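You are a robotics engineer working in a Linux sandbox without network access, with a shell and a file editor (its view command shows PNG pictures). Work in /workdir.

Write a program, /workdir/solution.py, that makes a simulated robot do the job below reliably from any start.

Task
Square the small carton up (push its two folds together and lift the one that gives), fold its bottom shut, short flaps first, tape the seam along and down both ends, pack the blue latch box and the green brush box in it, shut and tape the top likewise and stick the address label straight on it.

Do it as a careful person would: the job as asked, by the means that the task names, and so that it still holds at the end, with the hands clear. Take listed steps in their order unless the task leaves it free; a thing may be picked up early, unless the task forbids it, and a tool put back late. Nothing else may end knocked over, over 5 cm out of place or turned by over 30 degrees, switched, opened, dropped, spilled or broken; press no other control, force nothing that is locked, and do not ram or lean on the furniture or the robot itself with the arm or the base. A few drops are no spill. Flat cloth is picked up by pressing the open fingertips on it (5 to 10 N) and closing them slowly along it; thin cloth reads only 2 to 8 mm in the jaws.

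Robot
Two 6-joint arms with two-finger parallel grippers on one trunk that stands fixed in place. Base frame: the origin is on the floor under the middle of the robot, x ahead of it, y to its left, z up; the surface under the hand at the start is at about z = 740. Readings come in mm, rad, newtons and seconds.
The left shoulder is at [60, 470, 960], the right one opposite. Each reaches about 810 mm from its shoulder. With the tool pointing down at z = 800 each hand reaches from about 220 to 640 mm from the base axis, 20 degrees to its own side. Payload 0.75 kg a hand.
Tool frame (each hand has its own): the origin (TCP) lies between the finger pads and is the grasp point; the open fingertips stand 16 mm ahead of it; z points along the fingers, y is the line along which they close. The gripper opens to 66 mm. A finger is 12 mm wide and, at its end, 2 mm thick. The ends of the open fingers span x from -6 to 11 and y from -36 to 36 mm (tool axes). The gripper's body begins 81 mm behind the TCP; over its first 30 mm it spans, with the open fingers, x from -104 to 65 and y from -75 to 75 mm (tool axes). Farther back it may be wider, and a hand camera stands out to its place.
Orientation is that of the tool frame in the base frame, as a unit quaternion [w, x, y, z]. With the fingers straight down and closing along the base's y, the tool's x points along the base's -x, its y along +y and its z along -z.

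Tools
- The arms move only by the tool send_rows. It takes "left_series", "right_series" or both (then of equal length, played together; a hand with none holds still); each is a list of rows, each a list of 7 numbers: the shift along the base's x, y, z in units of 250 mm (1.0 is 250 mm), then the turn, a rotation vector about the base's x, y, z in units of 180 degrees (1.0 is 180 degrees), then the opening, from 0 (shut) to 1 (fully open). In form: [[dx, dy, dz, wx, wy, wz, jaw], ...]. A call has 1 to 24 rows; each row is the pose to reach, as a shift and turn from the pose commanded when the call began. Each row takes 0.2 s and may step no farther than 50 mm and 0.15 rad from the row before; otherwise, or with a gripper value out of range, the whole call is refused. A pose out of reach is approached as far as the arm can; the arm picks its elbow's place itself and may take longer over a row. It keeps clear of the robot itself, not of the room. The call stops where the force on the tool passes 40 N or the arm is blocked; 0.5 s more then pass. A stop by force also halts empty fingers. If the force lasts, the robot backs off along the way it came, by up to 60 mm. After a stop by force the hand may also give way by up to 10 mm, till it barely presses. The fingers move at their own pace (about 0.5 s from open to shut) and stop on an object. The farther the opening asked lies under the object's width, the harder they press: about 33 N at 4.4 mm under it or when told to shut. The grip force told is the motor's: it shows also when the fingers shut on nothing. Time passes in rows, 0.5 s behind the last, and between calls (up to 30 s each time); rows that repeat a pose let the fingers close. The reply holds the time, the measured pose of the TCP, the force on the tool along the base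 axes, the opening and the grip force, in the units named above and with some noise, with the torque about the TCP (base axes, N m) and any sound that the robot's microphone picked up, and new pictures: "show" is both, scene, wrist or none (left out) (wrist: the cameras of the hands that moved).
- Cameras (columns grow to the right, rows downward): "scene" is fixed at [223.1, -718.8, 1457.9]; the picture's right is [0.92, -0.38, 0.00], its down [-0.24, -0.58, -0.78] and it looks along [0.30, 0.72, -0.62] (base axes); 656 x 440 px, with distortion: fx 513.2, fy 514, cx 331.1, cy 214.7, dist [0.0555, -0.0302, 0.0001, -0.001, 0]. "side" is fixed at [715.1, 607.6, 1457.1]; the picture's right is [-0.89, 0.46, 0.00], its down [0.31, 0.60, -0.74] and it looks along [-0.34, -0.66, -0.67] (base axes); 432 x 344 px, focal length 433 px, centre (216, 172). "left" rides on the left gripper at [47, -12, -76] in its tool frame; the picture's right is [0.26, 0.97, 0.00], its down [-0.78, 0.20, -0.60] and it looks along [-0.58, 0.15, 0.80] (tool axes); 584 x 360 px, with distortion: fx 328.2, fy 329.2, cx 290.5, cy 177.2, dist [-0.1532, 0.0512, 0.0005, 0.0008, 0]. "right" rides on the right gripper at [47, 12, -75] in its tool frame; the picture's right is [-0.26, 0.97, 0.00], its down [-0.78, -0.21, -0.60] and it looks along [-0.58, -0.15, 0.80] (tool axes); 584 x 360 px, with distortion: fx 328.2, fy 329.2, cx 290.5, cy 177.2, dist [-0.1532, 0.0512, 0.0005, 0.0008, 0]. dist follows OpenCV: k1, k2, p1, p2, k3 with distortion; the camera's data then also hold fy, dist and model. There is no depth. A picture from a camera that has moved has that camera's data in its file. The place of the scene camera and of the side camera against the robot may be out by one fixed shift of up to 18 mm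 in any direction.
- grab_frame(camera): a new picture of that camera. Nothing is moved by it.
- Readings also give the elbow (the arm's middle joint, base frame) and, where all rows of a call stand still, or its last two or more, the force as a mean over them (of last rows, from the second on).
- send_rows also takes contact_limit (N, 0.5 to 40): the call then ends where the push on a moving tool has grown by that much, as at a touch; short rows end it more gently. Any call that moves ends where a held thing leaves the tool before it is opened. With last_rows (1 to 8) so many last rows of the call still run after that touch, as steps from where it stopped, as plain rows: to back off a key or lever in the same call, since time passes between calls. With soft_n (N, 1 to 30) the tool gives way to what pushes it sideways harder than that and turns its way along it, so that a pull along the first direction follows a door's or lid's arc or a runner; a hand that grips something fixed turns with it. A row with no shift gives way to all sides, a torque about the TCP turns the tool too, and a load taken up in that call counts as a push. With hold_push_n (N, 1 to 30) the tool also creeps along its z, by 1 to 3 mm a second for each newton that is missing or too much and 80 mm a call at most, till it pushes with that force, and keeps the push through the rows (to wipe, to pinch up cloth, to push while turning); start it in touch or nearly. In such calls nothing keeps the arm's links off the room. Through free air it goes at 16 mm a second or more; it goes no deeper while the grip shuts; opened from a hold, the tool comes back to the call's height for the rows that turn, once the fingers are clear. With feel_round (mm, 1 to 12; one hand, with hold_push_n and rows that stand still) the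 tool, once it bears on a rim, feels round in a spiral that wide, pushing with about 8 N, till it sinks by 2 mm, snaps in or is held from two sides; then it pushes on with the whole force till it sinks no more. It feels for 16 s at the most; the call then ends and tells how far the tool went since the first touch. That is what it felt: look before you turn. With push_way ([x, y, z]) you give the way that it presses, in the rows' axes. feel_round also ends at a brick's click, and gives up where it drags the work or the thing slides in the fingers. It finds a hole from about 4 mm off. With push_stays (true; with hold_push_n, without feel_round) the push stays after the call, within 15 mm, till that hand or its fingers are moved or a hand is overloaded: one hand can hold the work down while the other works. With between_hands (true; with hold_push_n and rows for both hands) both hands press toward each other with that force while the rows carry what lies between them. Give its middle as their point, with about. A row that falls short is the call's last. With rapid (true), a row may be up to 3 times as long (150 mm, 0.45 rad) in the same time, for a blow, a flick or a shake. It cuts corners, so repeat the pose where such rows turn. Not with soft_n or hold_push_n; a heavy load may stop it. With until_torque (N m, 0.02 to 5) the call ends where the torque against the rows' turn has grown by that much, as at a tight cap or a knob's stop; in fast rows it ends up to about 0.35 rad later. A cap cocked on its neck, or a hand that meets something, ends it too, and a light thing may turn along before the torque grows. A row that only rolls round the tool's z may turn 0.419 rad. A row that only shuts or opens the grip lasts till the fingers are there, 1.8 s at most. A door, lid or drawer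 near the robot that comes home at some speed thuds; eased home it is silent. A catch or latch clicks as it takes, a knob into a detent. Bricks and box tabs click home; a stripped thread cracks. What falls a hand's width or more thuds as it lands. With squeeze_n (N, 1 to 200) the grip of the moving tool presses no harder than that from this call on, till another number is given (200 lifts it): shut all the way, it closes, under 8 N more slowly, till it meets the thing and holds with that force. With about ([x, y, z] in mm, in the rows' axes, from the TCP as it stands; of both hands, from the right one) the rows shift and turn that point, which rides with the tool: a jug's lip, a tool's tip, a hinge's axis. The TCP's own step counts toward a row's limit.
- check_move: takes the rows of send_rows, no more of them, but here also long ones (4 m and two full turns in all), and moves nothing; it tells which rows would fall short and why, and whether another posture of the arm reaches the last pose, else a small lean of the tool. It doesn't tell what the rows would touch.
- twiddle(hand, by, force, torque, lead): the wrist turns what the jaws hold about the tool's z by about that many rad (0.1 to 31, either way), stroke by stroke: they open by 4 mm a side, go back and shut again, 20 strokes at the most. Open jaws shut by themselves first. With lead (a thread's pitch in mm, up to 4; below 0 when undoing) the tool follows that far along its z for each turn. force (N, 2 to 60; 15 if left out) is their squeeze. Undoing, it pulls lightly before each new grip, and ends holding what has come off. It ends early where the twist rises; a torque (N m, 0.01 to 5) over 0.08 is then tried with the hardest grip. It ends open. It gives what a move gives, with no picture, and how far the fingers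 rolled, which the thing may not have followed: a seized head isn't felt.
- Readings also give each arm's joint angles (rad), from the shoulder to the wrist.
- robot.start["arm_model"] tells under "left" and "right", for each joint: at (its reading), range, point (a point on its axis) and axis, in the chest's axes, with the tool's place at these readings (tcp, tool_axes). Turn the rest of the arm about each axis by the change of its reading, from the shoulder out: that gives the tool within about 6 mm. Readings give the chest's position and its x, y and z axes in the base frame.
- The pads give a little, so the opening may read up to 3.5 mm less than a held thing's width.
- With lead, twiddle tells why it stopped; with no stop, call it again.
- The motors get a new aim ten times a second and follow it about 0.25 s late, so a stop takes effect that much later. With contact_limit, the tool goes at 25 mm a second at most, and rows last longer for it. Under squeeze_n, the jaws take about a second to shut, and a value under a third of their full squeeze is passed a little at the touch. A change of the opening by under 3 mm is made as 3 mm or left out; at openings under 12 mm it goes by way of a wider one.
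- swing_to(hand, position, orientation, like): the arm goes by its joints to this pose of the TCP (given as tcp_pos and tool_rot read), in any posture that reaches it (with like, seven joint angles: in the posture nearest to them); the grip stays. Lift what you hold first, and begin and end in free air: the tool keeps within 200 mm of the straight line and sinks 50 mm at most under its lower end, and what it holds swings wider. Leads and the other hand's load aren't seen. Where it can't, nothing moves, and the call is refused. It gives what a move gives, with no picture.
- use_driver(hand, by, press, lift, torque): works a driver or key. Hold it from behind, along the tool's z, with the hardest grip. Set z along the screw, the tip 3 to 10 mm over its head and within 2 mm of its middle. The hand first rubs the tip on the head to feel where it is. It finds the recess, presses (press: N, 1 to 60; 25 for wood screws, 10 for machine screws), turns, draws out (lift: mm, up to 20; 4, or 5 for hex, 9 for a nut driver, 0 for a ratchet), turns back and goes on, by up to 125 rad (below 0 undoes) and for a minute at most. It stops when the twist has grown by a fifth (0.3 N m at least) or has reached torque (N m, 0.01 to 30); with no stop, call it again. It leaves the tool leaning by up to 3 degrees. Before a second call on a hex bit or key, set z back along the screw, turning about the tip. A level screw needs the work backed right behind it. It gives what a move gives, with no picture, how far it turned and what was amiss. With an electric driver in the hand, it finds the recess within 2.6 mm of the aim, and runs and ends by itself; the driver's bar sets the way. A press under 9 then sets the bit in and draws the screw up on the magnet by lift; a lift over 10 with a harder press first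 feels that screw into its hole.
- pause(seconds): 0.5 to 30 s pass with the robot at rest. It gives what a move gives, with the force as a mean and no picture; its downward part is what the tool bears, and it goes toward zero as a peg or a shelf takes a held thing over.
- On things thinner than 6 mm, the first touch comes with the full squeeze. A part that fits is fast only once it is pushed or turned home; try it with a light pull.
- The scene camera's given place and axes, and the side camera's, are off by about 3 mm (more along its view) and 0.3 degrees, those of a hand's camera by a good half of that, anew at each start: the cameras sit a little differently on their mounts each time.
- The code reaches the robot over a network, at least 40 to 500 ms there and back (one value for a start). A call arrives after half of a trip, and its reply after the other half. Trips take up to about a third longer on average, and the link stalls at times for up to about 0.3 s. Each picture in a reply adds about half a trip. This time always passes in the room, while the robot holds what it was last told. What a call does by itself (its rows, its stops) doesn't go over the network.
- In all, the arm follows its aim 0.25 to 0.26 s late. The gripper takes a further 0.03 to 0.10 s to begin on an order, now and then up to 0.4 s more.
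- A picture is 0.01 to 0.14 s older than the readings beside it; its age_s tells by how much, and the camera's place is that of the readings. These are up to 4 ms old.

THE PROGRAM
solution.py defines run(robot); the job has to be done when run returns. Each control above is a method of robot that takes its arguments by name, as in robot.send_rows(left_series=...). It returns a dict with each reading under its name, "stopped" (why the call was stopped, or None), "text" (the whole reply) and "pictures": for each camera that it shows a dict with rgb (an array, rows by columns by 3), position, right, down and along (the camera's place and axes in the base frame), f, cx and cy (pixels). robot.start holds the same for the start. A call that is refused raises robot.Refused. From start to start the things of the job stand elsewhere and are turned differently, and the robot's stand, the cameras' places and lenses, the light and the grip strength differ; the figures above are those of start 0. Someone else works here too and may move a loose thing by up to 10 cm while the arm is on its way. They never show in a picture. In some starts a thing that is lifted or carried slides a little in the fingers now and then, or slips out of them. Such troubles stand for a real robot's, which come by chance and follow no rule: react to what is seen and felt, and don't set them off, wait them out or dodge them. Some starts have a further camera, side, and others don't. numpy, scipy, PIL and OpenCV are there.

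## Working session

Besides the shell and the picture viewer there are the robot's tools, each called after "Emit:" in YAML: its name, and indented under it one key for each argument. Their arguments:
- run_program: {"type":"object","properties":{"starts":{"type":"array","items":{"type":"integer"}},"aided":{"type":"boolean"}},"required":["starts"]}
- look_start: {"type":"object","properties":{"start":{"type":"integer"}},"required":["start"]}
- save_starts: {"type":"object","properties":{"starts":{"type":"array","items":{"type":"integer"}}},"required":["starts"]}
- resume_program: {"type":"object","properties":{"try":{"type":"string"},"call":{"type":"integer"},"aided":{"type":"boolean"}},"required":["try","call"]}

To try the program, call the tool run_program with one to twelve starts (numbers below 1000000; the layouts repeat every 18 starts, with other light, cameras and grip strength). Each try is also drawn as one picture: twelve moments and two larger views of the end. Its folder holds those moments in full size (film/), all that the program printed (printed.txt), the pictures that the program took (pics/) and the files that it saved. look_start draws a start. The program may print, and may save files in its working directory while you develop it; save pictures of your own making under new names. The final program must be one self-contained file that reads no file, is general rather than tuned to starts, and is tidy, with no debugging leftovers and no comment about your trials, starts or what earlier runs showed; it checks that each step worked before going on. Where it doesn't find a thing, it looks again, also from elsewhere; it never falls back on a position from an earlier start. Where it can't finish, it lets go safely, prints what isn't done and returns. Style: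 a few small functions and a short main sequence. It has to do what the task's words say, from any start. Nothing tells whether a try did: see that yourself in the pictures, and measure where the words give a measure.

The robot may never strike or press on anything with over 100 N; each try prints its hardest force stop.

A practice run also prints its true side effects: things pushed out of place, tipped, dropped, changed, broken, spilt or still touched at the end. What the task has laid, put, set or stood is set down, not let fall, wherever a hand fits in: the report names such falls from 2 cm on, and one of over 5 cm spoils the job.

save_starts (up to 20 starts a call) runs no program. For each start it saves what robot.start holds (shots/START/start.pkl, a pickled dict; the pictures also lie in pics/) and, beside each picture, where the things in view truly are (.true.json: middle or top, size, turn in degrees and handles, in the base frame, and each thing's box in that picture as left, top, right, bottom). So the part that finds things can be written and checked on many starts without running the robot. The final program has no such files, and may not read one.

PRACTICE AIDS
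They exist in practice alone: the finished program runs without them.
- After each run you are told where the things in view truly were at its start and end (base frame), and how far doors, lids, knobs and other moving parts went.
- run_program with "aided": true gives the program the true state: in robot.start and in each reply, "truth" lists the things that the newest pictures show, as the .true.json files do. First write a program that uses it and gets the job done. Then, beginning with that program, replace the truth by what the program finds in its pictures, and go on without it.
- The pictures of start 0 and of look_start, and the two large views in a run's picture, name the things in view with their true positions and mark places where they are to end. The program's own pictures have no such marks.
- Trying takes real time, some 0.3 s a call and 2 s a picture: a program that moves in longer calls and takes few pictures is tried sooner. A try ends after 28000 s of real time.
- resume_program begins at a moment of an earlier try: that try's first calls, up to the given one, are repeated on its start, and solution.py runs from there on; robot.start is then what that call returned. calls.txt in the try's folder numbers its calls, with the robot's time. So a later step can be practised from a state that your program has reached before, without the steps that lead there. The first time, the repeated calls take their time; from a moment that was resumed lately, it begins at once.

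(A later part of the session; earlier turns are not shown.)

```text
truly, parts that move: small carton front bottom flap turns from 90 (shut) to 0 (open) degrees: 0 at the start, -65.9 to 90.5 on the way, 89.9 at the end; small carton left bottom flap turns from 90 (shut) to 0 (open) degrees: 0 at the start, 0 to 164.8 on the way, 89.7 at the end; small carton back bottom flap turns from 90 (shut) to 0 (open) degrees: 0 at the start, -67.9 to 90.4 on the way, 89.9 at the end; small carton left wall turns from 90 (shut) to 0 (open) degrees: 2 at the start, 2 to 135 on the way, 87.6 at the end; small carton back wall turns from 90 (shut) to 0 (open) degrees: 178 at the start, 45 to 178 on the way, 92.4 at the end; small carton left top flap turns from 90 (shut) to 0 (open) degrees: 0 at the start, 0 to 164.2 on the way, 94.4 at the end; small carton front top flap turns from 90 (shut) to 0 (open) degrees: 0 at the start, -65.8 to 90.5 on the way, 90.1 at the end; small carton back top flap turns from 90 (shut) to 0 (open) degrees: 0 at the start, -66.8 to 90.4 on the way, 90.4 at the end
solution.py:1974: UserWarning: Optimal rotation is not uniquely or poorly defined for the given sets of vectors.
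  R = Rotation.align_vectors(P - P.mean(0), A - A.mean(0))[0].as_matrix()
solution.py:1974: RuntimeWarning: Mean of empty slice.
  R = Rotation.align_vectors(P - P.mean(0), A - A.mean(0))[0].as_matrix()
  ret = ret.dtype.type(ret / rcount)

start 95: the program ran to its end; ended at 1407 s after 556 calls; force stops 0; side effects: none; picture: runs/060_start95/film.png
truly, at the start (base frame, mm): small carton middle [435.0, -81.0, 742.0], turned -98.0 degrees; blue latch box middle [351.0, 107.0, 760.0], turned 63.0 degrees; small carton inside top [391.0, -75.0, 818.0], turned -98.0 degrees; green brush box middle [364.0, 261.0, 756.0], turned 37.0 degrees; address label middle [586.0, 214.0, 815.0], turned -84.0 degrees; small carton front bottom flap middle [347.0, -69.0, 742.0], turned to 0.0 degrees (shut 90.0, open 0.0); small carton left bottom flap middle [355.0, -35.0, 748.0], turned to 0.0 degrees (shut 90.0, open 0.0); small carton back bottom flap middle [326.0, -218.0, 751.0], turned to 0.0 degrees (shut 90.0, open 0.0); small carton left wall middle [440.0, -47.0, 748.0], turned to 2.0 degrees (shut 90.0, open 0.0); small carton back wall middle [414.0, -230.0, 751.0], turned to 178.0 degrees (shut 90.0, open 0.0); small carton right bottom flap middle [325.0, -253.0, 744.0], turned to -0.0 degrees (shut 90.0, open 0.0); small carton right wall middle [409.0, -265.0, 744.0], turned to 2.0 degrees (shut 90.0, open 0.0); small carton left top flap middle [524.0, -58.0, 748.0], turned to 0.0 degrees (shut 90.0, open 0.0); small carton front top flap middle [523.0, -94.0, 742.0], turned to 0.0 degrees (shut 90.0, open 0.0); small carton back top flap middle [502.0, -242.0, 751.0], turned to 0.0 degrees (shut 90.0, open 0.0); small carton right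 top flap middle [493.0, -276.0, 744.0], turned to -0.0 degrees (shut 90.0, open 0.0)
truly, at the end (base frame, mm): small carton middle [350.0, -149.0, 793.0], turned 136.0 degrees; blue latch box middle [426.0, -66.0, 767.0], turned 44.0 degrees; small carton inside top [403.0, -94.0, 748.0], turned 136.0 degrees; green brush box middle [375.0, -115.0, 763.0], turned 46.0 degrees; address label middle [428.0, -70.0, 845.0], turned -133.0 degrees; small carton front top flap middle [377.0, -121.0, 843.0], turned to 90.2 degrees (shut 90.0, open 0.0); small carton left top flap middle [454.0, -144.0, 836.0], turned to 94.7 degrees (shut 90.0, open 0.0); small carton left wall middle [483.0, -169.0, 792.0], turned to 88.1 degrees (shut 90.0, open 0.0); yellow tape gun middle [537.0, -472.0, 769.0], turned 5.0 degrees; small carton back top flap middle [427.0, -62.0, 843.0], turned to 90.5 degrees (shut 90.0, open 0.0); small carton front bottom flap middle [377.0, -121.0, 742.0], turned to 89.9 degrees (shut 90.0, open 0.0); small carton right top flap middle [349.0, -40.0, 836.0], turned to 95.5 degrees (shut 90.0, open 0.0); small carton left bottom flap middle [454.0, -144.0, 746.0], turned to 89.7 degrees (shut 90.0, open 0.0); label feeder middle [611.0, 216.0, 777.0], turned -84.0 degrees; small carton right wall middle [321.0, -14.0, 792.0], turned to 88.1 degrees (shut 90.0, open 0.0); small carton back bottom flap middle [427.0, -62.0, 742.0], turned to 89.9 degrees (shut 90.0, open 0.0)
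truly, parts that move: small carton front bottom flap turns from 90 (shut) to 0 (open) degrees: 0 at the start, -66.4 to 90.5 on the way, 89.9 at the end; small carton left bottom flap turns from 90 (shut) to 0 (open) degrees: 0 at the start, 0 to 162.9 on the way, 89.7 at the end; small carton back bottom flap turns from 90 (shut) to 0 (open) degrees: 0 at the start, -67.2 to 90.5 on the way, 89.9 at the end; small carton left wall turns from 90 (shut) to 0 (open) degrees: 2 at the start, 2 to 135 on the way, 88.1 at the end; small carton back wall turns from 90 (shut) to 0 (open) degrees: 178 at the start, 45 to 178 on the way, 91.9 at the end; small carton right bottom flap turns from 90 (shut) to 0 (open) degrees: -0 at the start, -4.4 to 161.4 on the way, 89.7 at the end; small carton right wall turns from 90 (shut) to 0 (open) degrees: 2 at the start, 2 to 135 on the way, 88.1 at the end; small carton left top flap turns from 90 (shut) to 0 (open) degrees: 0 at the start, 0 to 165.4 on the way, 94.7 at the end

start 96: the program ran to its end; ended at 1550 s after 647 calls; force stops 0; side effects: none; picture: runs/060_start96/film.png
truly, at the start (base frame, mm): small carton middle [375.0, -117.0, 742.0], turned -64.0 degrees; blue latch box middle [442.0, 82.0, 760.0], turned -79.0 degrees; small carton inside top [334.0, -136.0, 818.0], turned -64.0 degrees; green brush box middle [310.0, 111.0, 756.0], turned 170.0 degrees; address label middle [581.0, 147.0, 815.0], turned -83.0 degrees; small carton left bottom flap middle [283.0, -122.0, 748.0], turned to 0.0 degrees (shut 90.0, open 0.0); small carton left wall middle [359.0, -85.0, 748.0], turned to 2.0 degrees (shut 90.0, open 0.0); small carton front bottom flap middle [295.0, -155.0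, 742.0], turned to 0.0 degrees (shut 90.0, open 0.0); small carton left top flap middle [436.0, -48.0, 748.0], turned to 0.0 degrees (shut 90.0, open 0.0); small carton back bottom flap middle [360.0, -290.0, 751.0], turned to 0.0 degrees (shut 90.0, open 0.0); small carton back wall middle [440.0, -251.0, 751.0], turned to 178.0 degrees (shut 90.0, open 0.0); small carton front top flap middle [454.0, -78.0, 742.0], turned to 0.0 degrees (shut 90.0, open 0.0); small carton right bottom flap middle [379.0, -320.0, 744.0], turned to -0.0 degrees (shut 90.0, open 0.0); label feeder middle [607.0, 150.0, 777.0], turned -83.0 degrees; small carton right wall middle [456.0, -283.0, 744.0], turned to 2.0 degrees (shut 90.0, open 0.0); small carton back top flap middle [520.0, -212.0, 751.0], turned to 0.0 degrees (shut 90.0, open 0.0)
truly, at the end (base frame, mm): small carton middle [342.0, -157.0, 792.0], turned 135.0 degrees; blue latch box middle [417.0, -73.0, 767.0], turned 44.0 degrees; small carton inside top [397.0, -102.0, 748.0], turned 135.0 degrees; green brush box middle [367.0, -122.0, 763.0], turned -136.0 degrees; address label middle [421.0, -80.0, 846.0], turned -134.0 degrees; small carton front top flap middle [369.0, -130.0, 843.0], turned to 90.2 degrees (shut 90.0, open 0.0); small carton left top flap middle [446.0, -153.0, 835.0], turned to 96.2 degrees (shut 90.0, open 0.0); small carton left wall middle [474.0, -179.0, 792.0], turned to 87.7 degrees (shut 90.0, open 0.0); yellow tape gun middle [467.0, -553.0, 769.0], turned 18.0 degrees; small carton back top flap middle [420.0, -71.0, 843.0], turned to 90.4 degrees (shut 90.0, open 0.0); small carton front bottom flap middle [369.0, -130.0, 742.0], turned to 90.0 degrees (shut 90.0, open 0.0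); small carton right top flap middle [343.0, -47.0, 836.0], turned to 94.2 degrees (shut 90.0, open 0.0); small carton left bottom flap middle [446.0, -153.0, 745.0], turned to 89.7 degrees (shut 90.0, open 0.0); small carton right wall middle [315.0, -22.0, 792.0], turned to 87.7 degrees (shut 90.0, open 0.0); small carton back wall middle [447.0, -44.0, 792.0], turned to 92.3 degrees (shut 90.0, open 0.0); small carton back bottom flap middle [420.0, -71.0, 742.0], turned to 90.0 degrees (shut 90.0, open 0.0)
truly, parts that move: small carton left bottom flap turns from 90 (shut) to 0 (open) degrees: 0 at the start, 0 to 164.2 on the way, 89.7 at the end; small carton left wall turns from 90 (shut) to 0 (open) degrees: 2 at the start, 2 to 135 on the way, 87.7 at the end; small carton front bottom flap turns from 90 (shut) to 0 (open) degrees: 0 at the start, -65 to 90.5 on the way, 90 at the end; small carton left top flap turns from 90 (shut) to 0 (open) degrees: 0 at the start, 0 to 165.5 on the way, 96.2 at the end; small carton back bottom flap turns from 90 (shut) to 0 (open) degrees: 0 at the start, -68.1 to 90.5 on the way, 90 at the end; small carton back wall turns from 90 (shut) to 0 (open) degrees: 178 at the start, 45 to 178 on the way, 92.3 at the end; small carton front top flap turns from 90 (shut) to 0 (open) degrees: 0 at the start, -68.6 to 90.5 on the way, 90.2 at the end; small carton right bottom flap turns from 90 (shut) to 0 (open) degrees: -0 at the start, -4.8 to 160.4 on the way, 89.7 at the end

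start 97: the program ran to its end; ended at 2033 s after 802 calls; force stops 0; side effects: none; picture: runs/060_start97/film.png
truly, at the start (base frame, mm): small carton middle [344.0, -228.0, 742.0], turned -85.0 degrees; blue latch box middle [321.0, -30.0, 760.0], turned 138.0 degrees; small carton inside top [300.0, -232.0, 818.0], turned -85.0 degrees; green brush box middle [317.0, 107.0, 756.0], turned 147.0 degrees; address label middle [446.0, 72.0, 815.0], turned -103.0 degrees; small carton back wall middle [356.0, -377.0, 751.0], turned to 178.0 degrees (shut 90.0, open 0.0); small carton back bottom flap middle [268.0, -385.0, 751.0], turned to 0.0 degrees (shut 90.0, open 0.0); label feeder middle [472.0, 67.0, 777.0], turned -103.0 degrees; small carton left wall middle [341.0, -193.0, 748.0], turned to 2.0 degrees (shut 90.0, open 0.0); small carton front bottom flap middle [256.0, -235.0, 742.0], turned to 0.0 degrees (shut 90.0, open 0.0); small carton right wall middle [359.0, -413.0, 744.0], turned to 2.0 degrees (shut 90.0, open 0.0); small carton back top flap middle [445.0, -370.0, 751.0], turned to 0.0 degrees (shut 90.0, open 0.0); small carton left bottom flap middle [257.0, -200.0, 748.0], turned to 0.0 degrees (shut 90.0, open 0.0); small carton right bottom flap middle [274.0, -419.0, 744.0], turned to -0.0 degrees (shut 90.0, open 0.0); small carton front top flap middle [433.0, -221.0, 742.0], turned to 0.0 degrees (shut 90.0, open 0.0); small carton left top flap middle [426.0, -186.0, 748.0], turned to 0.0 degrees (shut 90.0, open 0.0)
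truly, at the end (base frame, mm): small carton middle [284.0, -197.0, 793.0], turned 140.0 degrees; blue latch box middle [353.0, -110.0, 767.0], turned -132.0 degrees; small carton inside top [333.0, -138.0, 748.0], turned 140.0 degrees; green brush box middle [306.0, -162.0, 763.0], turned -129.0 degrees; address label middle [354.0, -108.0, 845.0], turned -130.0 degrees; small carton front top flap middle [309.0, -168.0, 843.0], turned to 90.2 degrees (shut 90.0, open 0.0); small carton left top flap middle [387.0, -184.0, 835.0], turned to 95.9 degrees (shut 90.0, open 0.0); small carton left wall middle [417.0, -207.0, 792.0], turned to 87.5 degrees (shut 90.0, open 0.0); small carton back top flap middle [353.0, -104.0, 843.0], turned to 90.4 degrees (shut 90.0, open 0.0); small carton right top flap middle [275.0, -88.0, 838.0], turned to 92.3 degrees (shut 90.0, open 0.0); small carton left bottom flap middle [387.0, -184.0, 746.0], turned to 89.7 degrees (shut 90.0, open 0.0); small carton front bottom flap middle [309.0, -168.0, 742.0], turned to 89.9 degrees (shut 90.0, open 0.0); yellow tape gun middle [428.0, -584.0, 769.0], turned 27.0 degrees; small carton back wall middle [377.0, -75.0, 792.0], turned to 92.5 degrees (shut 90.0, open 0.0); small carton right wall middle [245.0, -65.0, 792.0], turned to 87.5 degrees (shut 90.0, open 0.0); small carton back bottom flap middle [353.0, -104.0, 742.0], turned to 89.9 degrees (shut 90.0, open 0.0)
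truly, parts that move: small carton back wall turns from 90 (shut) to 0 (open) degrees: 178 at the start, 45 to 178 on the way, 92.5 at the end; small carton back bottom flap turns from 90 (shut) to 0 (open) degrees: 0 at the start, -68.3 to 90.4 on the way, 89.9 at the end; small carton left wall turns from 90 (shut) to 0 (open) degrees: 2 at the start, 2 to 135 on the way, 87.5 at the end; small carton front bottom flap turns from 90 (shut) to 0 (open) degrees: 0 at the start, -66 to 90.5 on the way, 89.9 at the end; small carton right wall turns from 90 (shut) to 0 (open) degrees: 2 at the start, 2 to 135 on the way, 87.5 at the end; small carton back top flap turns from 90 (shut) to 0 (open) degrees: 0 at the start, -67.3 to 90.4 on the way, 90.4 at the end; small carton left bottom flap turns from 90 (shut) to 0 (open) degrees: 0 at the start, 0 to 165.5 on the way, 89.7 at the end; small carton right bottom flap turns from 90 (shut) to 0 (open) degrees: -0 at the start, -6.8 to 161 on the way, 89.7 at the end

start 100: the program ran to its end; ended at 1692 s after 600 calls; force stops 0; side effects: none; picture: runs/060_start100/film.png
truly, at the start (base frame, mm): small carton middle [513.0, -249.0, 742.0], turned -102.0 degrees; blue latch box middle [389.0, -13.0, 760.0], turned -90.0 degrees; small carton inside top [469.0, -239.0, 818.0], turned -102.0 degrees; green brush box middle [334.0, 149.0, 756.0], turned -67.0 degrees; address label middle [535.0, 50.0, 815.0], turned -120.0 degrees; small carton back bottom flap middle [394.0, -376.0, 751.0], turned to 0.0 degrees (shut 90.0, open 0.0); small carton back wall middle [481.0, -395.0, 751.0], turned to 178.0 degrees (shut 90.0, open 0.0); small carton front bottom flap middle [426.0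, -230.0, 742.0], turned to 0.0 degrees (shut 90.0, open 0.0); small carton left bottom flap middle [437.0, -196.0, 748.0], turned to 0.0 degrees (shut 90.0, open 0.0); small carton left wall middle [520.0, -214.0, 748.0], turned to 2.0 degrees (shut 90.0, open 0.0); small carton back top flap middle [568.0, -414.0, 751.0], turned to 0.0 degrees (shut 90.0, open 0.0); small carton front top flap middle [599.0, -267.0, 742.0], turned to 0.0 degrees (shut 90.0, open 0.0); small carton left top flap middle [603.0, -232.0, 748.0], turned to 0.0 degrees (shut 90.0, open 0.0); carton leaflet middle [767.0, -304.0, 873.0], turned -105.0 degrees; label feeder middle [558.0, 37.0, 777.0], turned -120.0 degrees; yellow tape gun middle [584.0, -654.0, 769.0], turned -11.0 degrees
truly, at the end (base frame, mm): small carton middle [332.0, -164.0, 793.0], turned 136.0 degrees; blue latch box middle [405.0, -82.0, 767.0], turned -135.0 degrees; green brush box middle [354.0, -130.0, 762.0], turned 45.0 degrees; address label middle [413.0, -85.0, 845.0], turned -133.0 degrees; small carton front top flap middle [359.0, -137.0, 843.0], turned to 90.1 degrees (shut 90.0, open 0.0); small carton left top flap middle [436.0, -160.0, 835.0], turned to 96.1 degrees (shut 90.0, open 0.0); small carton left wall middle [464.0, -186.0, 792.0], turned to 87.7 degrees (shut 90.0, open 0.0); small carton back top flap middle [409.0, -78.0, 843.0], turned to 90.5 degrees (shut 90.0, open 0.0); small carton front bottom flap middle [359.0, -137.0, 742.0], turned to 89.9 degrees (shut 90.0, open 0.0); small carton left bottom flap middle [435.0, -160.0, 746.0], turned to 89.7 degrees (shut 90.0, open 0.0); small carton right top flap middle [332.0, -55.0, 835.0], turned to 95.8 degrees (shut 90.0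, open 0.0); small carton right wall middle [304.0, -29.0, 792.0], turned to 87.7 degrees (shut 90.0, open 0.0); small carton back wall middle [435.0, -51.0, 792.0], turned to 92.3 degrees (shut 90.0, open 0.0); small carton back bottom flap middle [409.0, -78.0, 742.0], turned to 89.9 degrees (shut 90.0, open 0.0)
truly, parts that move: small carton back bottom flap turns from 90 (shut) to 0 (open) degrees: 0 at the start, -68.6 to 90.5 on the way, 89.9 at the end; small carton back wall turns from 90 (shut) to 0 (open) degrees: 178 at the start, 45 to 178 on the way, 92.3 at the end; small carton front bottom flap turns from 90 (shut) to 0 (open) degrees: 0 at the start, -68.5 to 90.5 on the way, 89.9 at the end; small carton left bottom flap turns from 90 (shut) to 0 (open) degrees: 0 at the start, 0 to 164.4 on the way, 89.7 at the end; small carton left wall turns from 90 (shut) to 0 (open) degrees: 2 at the start, 2 to 135 on the way, 87.7 at the end; small carton back top flap turns from 90 (shut) to 0 (open) degrees: 0 at the start, -67.7 to 90.5 on the way, 90.5 at the end; small carton front top flap turns from 90 (shut) to 0 (open) degrees: 0 at the start, -67.8 to 90.5 on the way, 90.1 at the end; small carton left top flap turns from 90 (shut) to 0 (open) degrees: 0 at the start, 0 to 165.3 on the way, 96.1 at the end

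start 102: the program ran to its end; ended at 1553 s after 557 calls; force stops 0; side effects: none; picture: runs/060_start102/film.png
truly, at the start (base frame, mm): small carton middle [417.0, -164.0, 742.0], turned -89.0 degrees; blue latch box middle [308.0, 44.0, 760.0], turned 72.0 degrees; small carton inside top [373.0, -165.0, 818.0], turned -89.0 degrees; green brush box middle [350.0, 192.0, 756.0], turned -92.0 degrees; address label middle [544.0, 39.0, 815.0], turned -84.0 degrees; label feeder middle [570.0, 42.0, 777.0], turned -84.0 degrees; small carton back bottom flap middle [332.0, -316.0, 751.0], turned to 0.0 degrees (shut 90.0, open 0.0); small carton back wall middle [421.0, -314.0, 751.0], turned to 178.0 degrees (shut 90.0, open 0.0); small carton left wall middle [417.0, -129.0, 748.0], turned to 2.0 degrees (shut 90.0, open 0.0); small carton front bottom flap middle [329.0, -167.0, 742.0], turned to 0.0 degrees (shut 90.0, open 0.0); small carton left bottom flap middle [332.0, -131.0, 748.0], turned to 0.0 degrees (shut 90.0, open 0.0); small carton left top flap middle [502.0, -127.0, 748.0], turned to 0.0 degrees (shut 90.0, open 0.0); small carton back top flap middle [510.0, -312.0, 751.0], turned to 0.0 degrees (shut 90.0, open 0.0); small carton front top flap middle [506.0, -162.0, 742.0], turned to 0.0 degrees (shut 90.0, open 0.0); yellow tape gun middle [415.0, -555.0, 769.0], turned 10.0 degrees
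truly, at the end (base frame, mm): small carton middle [340.0, -149.0, 793.0], turned 134.0 degrees; blue latch box middle [415.0, -65.0, 767.0], turned 43.0 degrees; small carton inside top [395.0, -96.0, 748.0], turned 134.0 degrees; green brush box middle [364.0, -115.0, 762.0], turned -136.0 degrees; address label middle [419.0, -70.0, 845.0], turned -135.0 degrees; small carton front top flap middle [368.0, -123.0, 843.0], turned to 90.2 degrees (shut 90.0, open 0.0); small carton left top flap middle [444.0, -149.0, 836.0], turned to 95.3 degrees (shut 90.0, open 0.0); small carton left wall middle [471.0, -175.0, 792.0], turned to 88.1 degrees (shut 90.0, open 0.0); yellow tape gun middle [420.0, -561.0, 769.0], turned 10.0 degrees; small carton back top flap middle [420.0, -66.0, 843.0], turned to 90.4 degrees (shut 90.0, open 0.0); small carton front bottom flap middle [367.0, -123.0, 742.0], turned to 89.9 degrees (shut 90.0, open 0.0); small carton left bottom flap middle [444.0, -148.0, 746.0], turned to 89.7 degrees (shut 90.0, open 0.0); small carton right top flap middle [344.0, -40.0, 837.0], turned to 93.5 degrees (shut 90.0, open 0.0); small carton right wall middle [317.0, -13.0, 792.0], turned to 88.1 degrees (shut 90.0, open 0.0); small carton back wall middle [448.0, -40.0, 792.0], turned to 91.9 degrees (shut 90.0, open 0.0); small carton back bottom flap middle [420.0, -66.0, 742.0], turned to 89.9 degrees (shut 90.0, open 0.0)
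truly, parts that move: small carton back bottom flap turns from 90 (shut) to 0 (open) degrees: 0 at the start, -67.9 to 90.5 on the way, 89.9 at the end; small carton back wall turns from 90 (shut) to 0 (open) degrees: 178 at the start, 45 to 178 on the way, 91.9 at the end; small carton left wall turns from 90 (shut) to 0 (open) degrees: 2 at the start, 2 to 135 on the way, 88.1 at the end; small carton front bottom flap turns from 90 (shut) to 0 (open) degrees: 0 at the start, -67.2 to 90.6 on the way, 89.9 at the end; small carton left bottom flap turns from 90 (shut) to 0 (open) degrees: 0 at the start, 0 to 165.8 on the way, 89.7 at the end; small carton left top flap turns from 90 (shut) to 0 (open) degrees: 0 at the start, 0 to 163 on the way, 95.3 at the end; small carton back top flap turns from 90 (shut) to 0 (open) degrees: 0 at the start, -67.4 to 90.5 on the way, 90.4 at the end; small carton front top flap turns from 90 (shut) to 0 (open) degrees: 0 at the start, -68.5 to 90.5 on the way, 90.2 at the end
solution.py:1974: UserWarning: Optimal rotation is not uniquely or poorly defined for the given sets of vectors.
  R = Rotation.align_vectors(P - P.mean(0), A - A.mean(0))[0].as_matrix()

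start 103: the program ran to its end; ended at 1409 s after 572 calls; force stops 0; side effects: none; picture: runs/060_start103/film.png
truly, at the start (base frame, mm): small carton middle [445.0, -55.0, 742.0], turned -90.0 degrees; blue latch box middle [562.0, 100.0, 760.0], turned -76.0 degrees; small carton inside top [400.0, -55.0, 818.0], turned -90.0 degrees; green brush box middle [321.0, 248.0, 756.0], turned -106.0 degrees; address label middle [550.0, 220.0, 815.0], turned -90.0 degrees; small carton left bottom flap middle [360.0, -20.0, 748.0], turned to 0.0 degrees (shut 90.0, open 0.0); small carton front bottom flap middle [356.0, -55.0, 742.0], turned to 0.0 degrees (shut 90.0, open 0.0); small carton back bottom flap middle [356.0, -205.0, 751.0], turned to 0.0 degrees (shut 90.0, open 0.0); small carton left wall middle [445.0, -20.0, 748.0], turned to 2.0 degrees (shut 90.0, open 0.0); small carton back wall middle [445.0, -205.0, 751.0], turned to 178.0 degrees (shut 90.0, open 0.0); label feeder middle [576.0, 220.0, 777.0], turned -90.0 degrees; small carton right wall middle [445.0, -240.0, 744.0], turned to 2.0 degrees (shut 90.0, open 0.0); small carton left top flap middle [530.0, -20.0, 748.0], turned to 0.0 degrees (shut 90.0, open 0.0); small carton front top flap middle [534.0, -55.0, 742.0], turned to 0.0 degrees (shut 90.0, open 0.0); small carton back top flap middle [534.0, -205.0, 751.0], turned to 0.0 degrees (shut 90.0, open 0.0)
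truly, at the end (base frame, mm): small carton middle [347.0, -148.0, 792.0], turned 137.0 degrees; blue latch box middle [422.0, -63.0, 767.0], turned 42.0 degrees; small carton inside top [400.0, -92.0, 748.0], turned 137.0 degrees; green brush box middle [372.0, -113.0, 763.0], turned 45.0 degrees; address label middle [425.0, -69.0, 845.0], turned -133.0 degrees; small carton front top flap middle [373.0, -120.0, 843.0], turned to 90.2 degrees (shut 90.0, open 0.0); small carton left top flap middle [451.0, -142.0, 836.0], turned to 94.2 degrees (shut 90.0, open 0.0); yellow tape gun middle [466.0, -483.0, 769.0], turned 10.0 degrees; small carton left wall middle [479.0, -167.0, 792.0], turned to 88.0 degrees (shut 90.0, open 0.0); small carton back top flap middle [423.0, -61.0, 843.0], turned to 90.5 degrees (shut 90.0, open 0.0); small carton front bottom flap middle [373.0, -120.0, 742.0], turned to 90.0 degrees (shut 90.0, open 0.0); small carton right top flap middle [345.0, -39.0, 836.0], turned to 95.0 degrees (shut 90.0, open 0.0); small carton left bottom flap middle [451.0, -142.0, 745.0], turned to 89.7 degrees (shut 90.0, open 0.0); label feeder middle [576.0, 220.0, 777.0], turned -90.0 degrees; small carton right wall middle [317.0, -14.0, 792.0], turned to 88.0 degrees (shut 90.0, open 0.0); small carton back wall middle [449.0, -33.0, 792.0], turned to 92.0 degrees (shut 90.0, open 0.0)
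truly, parts that move: small carton left bottom flap turns from 90 (shut) to 0 (open) degrees: 0 at the start, 0 to 163.2 on the way, 89.7 at the end; small carton front bottom flap turns from 90 (shut) to 0 (open) degrees: 0 at the start, -67.1 to 90.5 on the way, 90 at the end; small carton back bottom flap turns from 90 (shut) to 0 (open) degrees: 0 at the start, -66.3 to 90.5 on the way, 90 at the end; small carton left wall turns from 90 (shut) to 0 (open) degrees: 2 at the start, 2 to 135 on the way, 88 at the end; small carton back wall turns from 90 (shut) to 0 (open) degrees: 178 at the start, 45 to 178 on the way, 92 at the end; small carton right wall turns from 90 (shut) to 0 (open) degrees: 2 at the start, 2 to 135 on the way, 88 at the end; small carton left top flap turns from 90 (shut) to 0 (open) degrees: 0 at the start, 0 to 165.7 on the way, 94.2 at the end; small carton front top flap turns from 90 (shut) to 0 (open) degrees: 0 at the start, -66.8 to 90.5 on the way, 90.2 at the end

start 105: the program ran to its end; ended at 1412 s after 562 calls; force stops 0; side effects: none; picture: runs/060_start105/film.png
truly, at the start (base frame, mm): small carton middle [445.0, -55.0, 742.0], turned -90.0 degrees; blue latch box middle [333.0, 174.0, 760.0], turned 91.0 degrees; small carton inside top [400.0, -55.0, 818.0], turned -90.0 degrees; green brush box middle [441.0, 223.0, 756.0], turned -109.0 degrees; address label middle [550.0, 220.0, 815.0], turned -90.0 degrees; small carton front bottom flap middle [356.0, -55.0, 742.0], turned to 0.0 degrees (shut 90.0, open 0.0); small carton left bottom flap middle [360.0, -20.0, 748.0], turned to 0.0 degrees (shut 90.0, open 0.0); small carton back bottom flap middle [356.0, -205.0, 751.0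], turned to 0.0 degrees (shut 90.0, open 0.0); small carton left wall middle [445.0, -20.0, 748.0], turned to 2.0 degrees (shut 90.0, open 0.0); small carton back wall middle [445.0, -205.0, 751.0], turned to 178.0 degrees (shut 90.0, open 0.0); label feeder middle [576.0, 220.0, 777.0], turned -90.0 degrees; small carton right bottom flap middle [360.0, -240.0, 744.0], turned to -0.0 degrees (shut 90.0, open 0.0); small carton right wall middle [445.0, -240.0, 744.0], turned to 2.0 degrees (shut 90.0, open 0.0); small carton left top flap middle [530.0, -20.0, 748.0], turned to 0.0 degrees (shut 90.0, open 0.0); small carton front top flap middle [534.0, -55.0, 742.0], turned to 0.0 degrees (shut 90.0, open 0.0); small carton back top flap middle [534.0, -205.0, 751.0], turned to 0.0 degrees (shut 90.0, open 0.0)
truly, at the end (base frame, mm): small carton middle [342.0, -150.0, 793.0], turned 137.0 degrees; small carton inside top [394.0, -94.0, 748.0], turned 137.0 degrees; green brush box middle [367.0, -118.0, 763.0], turned -133.0 degrees; address label middle [418.0, -69.0, 845.0], turned -132.0 degrees; small carton front top flap middle [368.0, -122.0, 843.0], turned to 90.1 degrees (shut 90.0, open 0.0); yellow tape gun middle [462.0, -480.0, 769.0], turned 11.0 degrees; small carton left top flap middle [446.0, -143.0, 836.0], turned to 94.5 degrees (shut 90.0, open 0.0); small carton left wall middle [474.0, -168.0, 792.0], turned to 88.2 degrees (shut 90.0, open 0.0); small carton back top flap middle [417.0, -62.0, 843.0], turned to 90.4 degrees (shut 90.0, open 0.0); small carton front bottom flap middle [367.0, -122.0, 742.0], turned to 89.9 degrees (shut 90.0, open 0.0); small carton right top flap middle [339.0, -41.0, 837.0], turned to 93.3 degrees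 (shut 90.0, open 0.0); small carton left bottom flap middle [445.0, -143.0, 746.0], turned to 89.7 degrees (shut 90.0, open 0.0); label feeder middle [576.0, 220.0, 777.0], turned -90.0 degrees; small carton right wall middle [310.0, -16.0, 792.0], turned to 88.2 degrees (shut 90.0, open 0.0); small carton back wall middle [443.0, -34.0, 792.0], turned to 91.8 degrees (shut 90.0, open 0.0); small carton back bottom flap middle [417.0, -62.0, 742.0], turned to 89.9 degrees (shut 90.0, open 0.0)
truly, parts that move: small carton front bottom flap turns from 90 (shut) to 0 (open) degrees: 0 at the start, -68.1 to 90.6 on the way, 89.9 at the end; small carton left bottom flap turns from 90 (shut) to 0 (open) degrees: 0 at the start, 0 to 164.8 on the way, 89.7 at the end; small carton back bottom flap turns from 90 (shut) to 0 (open) degrees: 0 at the start, -67.9 to 90.5 on the way, 89.9 at the end; small carton left wall turns from 90 (shut) to 0 (open) degrees: 2 at the start, 2 to 135 on the way, 88.2 at the end; small carton back wall turns from 90 (shut) to 0 (open) degrees: 178 at the start, 45 to 178 on the way, 91.8 at the end; small carton right bottom flap turns from 90 (shut) to 0 (open) degrees: -0 at the start, -4.5 to 163.6 on the way, 89.7 at the end; small carton right wall turns from 90 (shut) to 0 (open) degrees: 2 at the start, 2 to 135 on the way, 88.2 at the end; small carton left top flap turns from 90 (shut) to 0 (open) degrees: 0 at the start, 0 to 163 on the way, 94.5 at the end

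start 107: the program ran to its end; ended at 1449 s after 560 calls; force stops 0; side effects: none; picture: runs/060_start107/film.png
truly, at the start (base frame, mm): small carton middle [400.0, -125.0, 742.0], turned -77.0 degrees; blue latch box middle [422.0, 107.0, 760.0], turned 121.0 degrees; small carton inside top [357.0, -135.0, 818.0], turned -77.0 degrees; green brush box middle [515.0, 225.0, 756.0], turned -126.0 degrees; address label middle [633.0, 80.0, 815.0], turned -127.0 degrees; small carton left bottom flap middle [309.0, -110.0, 748.0], turned to 0.0 degrees (shut 90.0, open 0.0); small carton left wall middle [392.0, -90.0, 748.0], turned to 2.0 degrees (shut 90.0, open 0.0); small carton front bottom flap middle [314.0, -145.0, 742.0], turned to 0.0 degrees (shut 90.0, open 0.0); small carton left top flap middle [475.0, -71.0, 748.0], turned to 0.0 degrees (shut 90.0, open 0.0); small carton front top flap middle [487.0, -104.0, 742.0], turned to 0.0 degrees (shut 90.0, open 0.0); small carton back bottom flap middle [348.0, -291.0, 751.0], turned to 0.0 degrees (shut 90.0, open 0.0); small carton back wall middle [435.0, -270.0, 751.0], turned to 178.0 degrees (shut 90.0, open 0.0); small carton right bottom flap middle [360.0, -324.0, 744.0], turned to -0.0 degrees (shut 90.0, open 0.0); small carton right wall middle [443.0, -305.0, 744.0], turned to 2.0 degrees (shut 90.0, open 0.0); small carton back top flap middle [521.0, -250.0, 751.0], turned to 0.0 degrees (shut 90.0, open 0.0); small carton right top flap middle [525.0, -285.0, 744.0], turned to -0.0 degrees (shut 90.0, open 0.0)
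truly, at the end (base frame, mm): small carton middle [341.0, -151.0, 793.0], turned 137.0 degrees; blue latch box middle [415.0, -67.0, 767.0], turned -137.0 degrees; small carton inside top [394.0, -95.0, 748.0], turned 137.0 degrees; green brush box middle [367.0, -118.0, 763.0], turned -135.0 degrees; address label middle [418.0, -71.0, 845.0], turned -133.0 degrees; small carton front top flap middle [368.0, -123.0, 843.0], turned to 90.1 degrees (shut 90.0, open 0.0); small carton left top flap middle [445.0, -145.0, 836.0], turned to 95.5 degrees (shut 90.0, open 0.0); small carton left wall middle [473.0, -170.0, 792.0], turned to 87.6 degrees (shut 90.0, open 0.0); yellow tape gun middle [523.0, -516.0, 769.0], turned 22.0 degrees; small carton back top flap middle [416.0, -63.0, 843.0], turned to 90.4 degrees (shut 90.0, open 0.0); small carton front bottom flap middle [368.0, -123.0, 742.0], turned to 89.9 degrees (shut 90.0, open 0.0); small carton left bottom flap middle [445.0, -145.0, 746.0], turned to 89.7 degrees (shut 90.0, open 0.0); small carton back wall middle [443.0, -35.0, 792.0], turned to 92.4 degrees (shut 90.0, open 0.0); small carton back bottom flap middle [416.0, -63.0, 742.0], turned to 89.9 degrees (shut 90.0, open 0.0)
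truly, parts that move: small carton left bottom flap turns from 90 (shut) to 0 (open) degrees: 0 at the start, 0 to 165.5 on the way, 89.7 at the end; small carton left wall turns from 90 (shut) to 0 (open) degrees: 2 at the start, 2 to 135 on the way, 87.6 at the end; small carton front bottom flap turns from 90 (shut) to 0 (open) degrees: 0 at the start, -66.4 to 90.5 on the way, 89.9 at the end; small carton left top flap turns from 90 (shut) to 0 (open) degrees: 0 at the start, 0 to 164.7 on the way, 95.5 at the end; small carton front top flap turns from 90 (shut) to 0 (open) degrees: 0 at the start, -68.4 to 90.5 on the way, 90.1 at the end; small carton back bottom flap turns from 90 (shut) to 0 (open) degrees: 0 at the start, -68.5 to 90.5 on the way, 89.9 at the end; small carton back wall turns from 90 (shut) to 0 (open) degrees: 178 at the start, 45 to 178 on the way, 92.4 at the end; small carton right bottom flap turns from 90 (shut) to 0 (open) degrees: -0 at the start, -4.6 to 163.4 on the way, 89.7 at the end

start 108: the program ran to its end; ended at 1425 s after 583 calls; force stops 0; side effects: none; picture: runs/060_start108/film.png
truly, at the start (base frame, mm): small carton middle [287.0, 16.0, 742.0], turned -87.0 degrees; blue latch box middle [537.0, 101.0, 760.0], turned -81.0 degrees; small carton inside top [242.0, 14.0, 818.0], turned -87.0 degrees; green brush box middle [317.0, 254.0, 756.0], turned -62.0 degrees; address label middle [548.0, 232.0, 815.0], turned -72.0 degrees; small carton left wall middle [285.0, 51.0, 748.0], turned to 2.0 degrees (shut 90.0, open 0.0); small carton left bottom flap middle [200.0, 46.0, 748.0], turned to 0.0 degrees (shut 90.0, open 0.0); small carton left top flap middle [370.0, 56.0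, 748.0], turned to 0.0 degrees (shut 90.0, open 0.0); small carton front bottom flap middle [198.0, 11.0, 742.0], turned to 0.0 degrees (shut 90.0, open 0.0); small carton front top flap middle [375.0, 21.0, 742.0], turned to 0.0 degrees (shut 90.0, open 0.0); small carton back wall middle [295.0, -134.0, 751.0], turned to 178.0 degrees (shut 90.0, open 0.0); small carton back bottom flap middle [207.0, -139.0, 751.0], turned to 0.0 degrees (shut 90.0, open 0.0); small carton back top flap middle [384.0, -129.0, 751.0], turned to 0.0 degrees (shut 90.0, open 0.0); small carton right wall middle [297.0, -169.0, 744.0], turned to 2.0 degrees (shut 90.0, open 0.0); label feeder middle [573.0, 240.0, 777.0], turned -72.0 degrees
truly, at the end (base frame, mm): small carton middle [344.0, -160.0, 793.0], turned 134.0 degrees; blue latch box middle [421.0, -80.0, 767.0], turned -136.0 degrees; small carton inside top [399.0, -106.0, 748.0], turned 134.0 degrees; green brush box middle [368.0, -124.0, 763.0], turned 42.0 degrees; address label middle [424.0, -81.0, 845.0], turned -135.0 degrees; yellow tape gun middle [427.0, -468.0, 769.0], turned 34.0 degrees; small carton front top flap middle [372.0, -133.0, 843.0], turned to 90.1 degrees (shut 90.0, open 0.0); small carton left top flap middle [448.0, -158.0, 836.0], turned to 95.3 degrees (shut 90.0, open 0.0); small carton left wall middle [475.0, -184.0, 792.0], turned to 87.5 degrees (shut 90.0, open 0.0); small carton back top flap middle [423.0, -75.0, 843.0], turned to 90.4 degrees (shut 90.0, open 0.0); small carton front bottom flap middle [372.0, -133.0, 742.0], turned to 89.9 degrees (shut 90.0, open 0.0); small carton right top flap middle [347.0, -50.0, 838.0], turned to 92.2 degrees (shut 90.0, open 0.0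); small carton left bottom flap middle [447.0, -158.0, 746.0], turned to 89.7 degrees (shut 90.0, open 0.0); label feeder middle [573.0, 240.0, 777.0], turned -72.0 degrees; small carton right wall middle [319.0, -23.0, 792.0], turned to 87.5 degrees (shut 90.0, open 0.0); small carton back wall middle [450.0, -48.0, 792.0], turned to 92.5 degrees (shut 90.0, open 0.0)
truly, parts that move: small carton left wall turns from 90 (shut) to 0 (open) degrees: 2 at the start, 2 to 135 on the way, 87.5 at the end; small carton left bottom flap turns from 90 (shut) to 0 (open) degrees: 0 at the start, 0 to 167.2 on the way, 89.7 at the end; small carton left top flap turns from 90 (shut) to 0 (open) degrees: 0 at the start, 0 to 164.3 on the way, 95.3 at the end; small carton front bottom flap turns from 90 (shut) to 0 (open) degrees: 0 at the start, -66.2 to 90.5 on the way, 89.9 at the end; small carton front top flap turns from 90 (shut) to 0 (open) degrees: 0 at the start, -68 to 90.5 on the way, 90.1 at the end; small carton back wall turns from 90 (shut) to 0 (open) degrees: 178 at the start, 45 to 178 on the way, 92.5 at the end; small carton back bottom flap turns from 90 (shut) to 0 (open) degrees: 0 at the start, -68.2 to 90.4 on the way, 89.9 at the end; small carton back top flap turns from 90 (shut) to 0 (open) degrees: 0 at the start, -65.4 to 90.4 on the way, 90.4 at the end
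```

```bash
cd /workdir; grep -H "FAILED\|STOP\|DONE\|Traceback" runs/060_start*/log.txt | sed 's/runs.060_start//; s/.log.txt//' | cut -c1-130; cat tmp/wall.py; cat tmp/wall2.py
```

```text
100:  #209 STOP row 2 (right hand): the held thing left the tool; the commanded pose is now the
100:  #218 STOP row 2 (left hand): the held thing left the tool; the commanded pose is now the 
100:  #432 STOP row 2 (right hand): the held thing left the tool; the commanded pose is now the
100:  #441 STOP row 2 (left hand): the held thing left the tool; the commanded pose is now the 
100:DONE
102:  #189 STOP row 2 (right hand): the held thing left the tool; the commanded pose is now the
102:  #411 STOP row 2 (left hand): the held thing left the tool; the commanded pose is now the 
102:DONE
103:  #192 STOP row 2 (left hand): the held thing left the tool; the commanded pose is now the 
103:  #409 STOP row 2 (right hand): the held thing left the tool; the commanded pose is now the
103:  #418 STOP row 2 (left hand): the held thing left the tool; the commanded pose is now the 
103:DONE
105:  #415 STOP row 2 (left hand): the held thing left the tool; the commanded pose is now the 
105:DONE
107:  #178 STOP row 2 (right hand): the held thing left the tool; the commanded pose is now the
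107:  #187 STOP row 3 (left hand): the held thing left the tool; the commanded pose is now the 
107:  #400 STOP row 2 (right hand): the held thing left the tool; the commanded pose is now the
107:  #409 STOP row 2 (left hand): the held thing left the tool; the commanded pose is now the 
107:DONE
108:  #66 STOP row 7 (left hand): the held thing left the tool; the commanded pose is now the 
108:FAILED make room : the green box has slipped out of the left hand
108:  #218 STOP row 2 (left hand): the held thing left the tool; the commanded pose is now the 
108:DONE
92:  #424 STOP row 4 (left hand): the held thing left the tool; the commanded pose is now the 
92:FAILED stick the label on : the label is not to be seen as it should be
92:FAILED stick the label on : the label is not to be seen as it should be
92:FAILED stick the label on : the stuck label is not to be seen as it should be
92:DONE
93:  #400 STOP row 3 (right hand): the held thing left the tool; the commanded pose is now the
93:  #409 STOP row 2 (left hand): the held thing left the tool; the commanded pose is now the 
93:  #517 STOP row 7 (left hand): the held thing left the tool; the commanded pose is now the 
93:DONE
94:  #68 STOP row 7 (left hand): the held thing left the tool; the commanded pose is now the 
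94:FAILED make room : the green box has slipped out of the left hand
94:FAILED square the carton up : the carton does not slide to where the hands can square it up
94:  #280 STOP row 2 (right hand): the held thing left the tool; the commanded pose is now the
94:  #289 STOP row 2 (left hand): the held thing left the tool; the commanded pose is now the 
94:  #498 STOP row 1 (right hand): the held thing left the tool; the commanded pose is now the
94:  #507 STOP row 1 (left hand): the held thing left the tool; the commanded pose is now the 
94:DONE
95:  #178 STOP row 2 (left hand): the held thing left the tool; the commanded pose is now the 
95:  #395 STOP row 2 (right hand): the held thing left the tool; the commanded pose is now the
95:  #404 STOP row 4 (left hand): the held thing left the tool; the commanded pose is now the 
95:DONE
96:  #203 STOP row 2 (left hand): the held thing left the tool; the commanded pose is now the 
96:FAILED pack the blue box : the blue box is not in the fingers
96:FAILED pack the blue box : an arm does not get where it is sent
96:DONE
97:  #198 STOP row 2 (left hand): the held thing left the tool; the commanded pose is now the 
97:FAILED tape the bottom : the tape does not run along the seam and down both ends
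97:FAILED tape the bottom : the tape does not run along the seam and down both ends
97:  #567 STOP row 5 (left hand): the held thing left the tool; the commanded pose is now the 
97:FAILED pack the green box : the green box has slipped out of the left hand
97:FAILED pack the green box : the green box is not in the fingers
97:  #650 STOP row 2 (left hand): the held thing left the tool; the commanded pose is now the 
97:DONE
# wall.py run starts : rectified end walls and top, as the checking pictures show them
import sys; sys.path.insert(0,'/workdir/dev')
from off import *
import os
run=int(sys.argv[1]); rows=[]
for start in map(int,sys.argv[2].split(',')):
    arms,views,_=load(run,start); d='/workdir/runs/%03d_start%d/'%(run,start); row=[]
    for m in (7,14):
        if not os.path.exists(d+'mark_%d.pkl'%m): row+=[np.zeros((230,100,3),np.uint8)]*2; continue
        M=pickle.load(open(d+'mark_%d.pkl'%m,'rb')); c=M['found']['carton']; c=S.Thing(c['centre'],c['heading'])
        for h in S.HANDS:
            v=[v for v in views if 'tape_shows' in v.who and v.arm.hand==h and v.n<=M['n']][-1]; s=S.SIDE[h]
            P=np.array([[c.at(s*min(113.5,113.5+t),a,S.TOP-max(t,0)) for a in range(-50,50)] for t in range(-120,110)])
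            px=v.project(P); im=np.stack([S.sample(v.rgb[...,k],px,1) for k in (2,1,0)],-1)
            for sl in (slice(0,120),slice(120,230)): im[sl]=(im[sl]/np.median(im[sl],axis=(0,1)))**2*140
            im=np.uint8(np.clip(im,0,255)); im[120::25,:8]=(0,0,255); im[:,-1]=0; cv2.putText(im,'%d%s%s'%(start,'bt'[m>7],h[0]),(1,12),0,.45,(255,0,0),1); row.append(im)
    rows+=row
tile(rows,12,1.35)
# wall2.py run starts : all tape_shows pictures, rectified, with the measured redness steps
import sys; sys.path.insert(0,'/workdir/dev')
from off import *
import os, re
run=int(sys.argv[1]); rows=[]
for start in map(int,sys.argv[2].split(',')):
    arms,views,_=load(run,start); d='/workdir/runs/%03d_start%d/'%(run,start)
    for v in views:
        if 'tape_shows' not in v.who: continue
        ms=[m for m in (7,14) if os.path.exists(d+'mark_%d.pkl'%m)]
        Ms=[pickle.load(open(d+'mark_%d.pkl'%m,'rb')) for m in ms]; M=[M for M in Ms if M['n']>=v.n][0]
        c=M['found']['carton']; c=S.Thing(c['centre'],c['heading']); h=v.arm.hand; s=S.SIDE[h]
        P=np.array([[c.at(s*min(113.5,113.5+t),a,S.TOP-max(t,0)) for a in range(-56,56)] for t in range(-120,110)])
        px=v.project(P); im=np.stack([S.sample(v.rgb[...,k],px,1) for k in (2,1,0)],-1)
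        im=np.uint8(np.clip(im*1.3,0,255)); im[120::25,:8]=(0,0,255); im[:,-1]=0; cv2.putText(im,'%d %d%s'%(start,v.n,h[0]),(1,12),0,.45,(255,0,0),1); rows.append(im)
        ratio = cv2.blur(np.log(v.rgb[..., 0] / v.rgb[..., 1]), (3, 3))
        def red(al,dn,ac):
            p=v.project(np.array([c.at(s*al,a,S.TOP-dn-k) for a in ac for k in (-1,0,1)])); return np.median(S.sample(ratio,p,1))
        print(start,v.n,h,np.round([red(*p,range(-12,13,3))-red(*p,np.r_[-55:-35:4,39:56:4]) for p in [(a,0) for a in range(103,0,-20)]+[(113.5,15),(113.5,28),(113.5,36),(113.5,44)]],2).tolist())
tile(rows,9,1.3)
```

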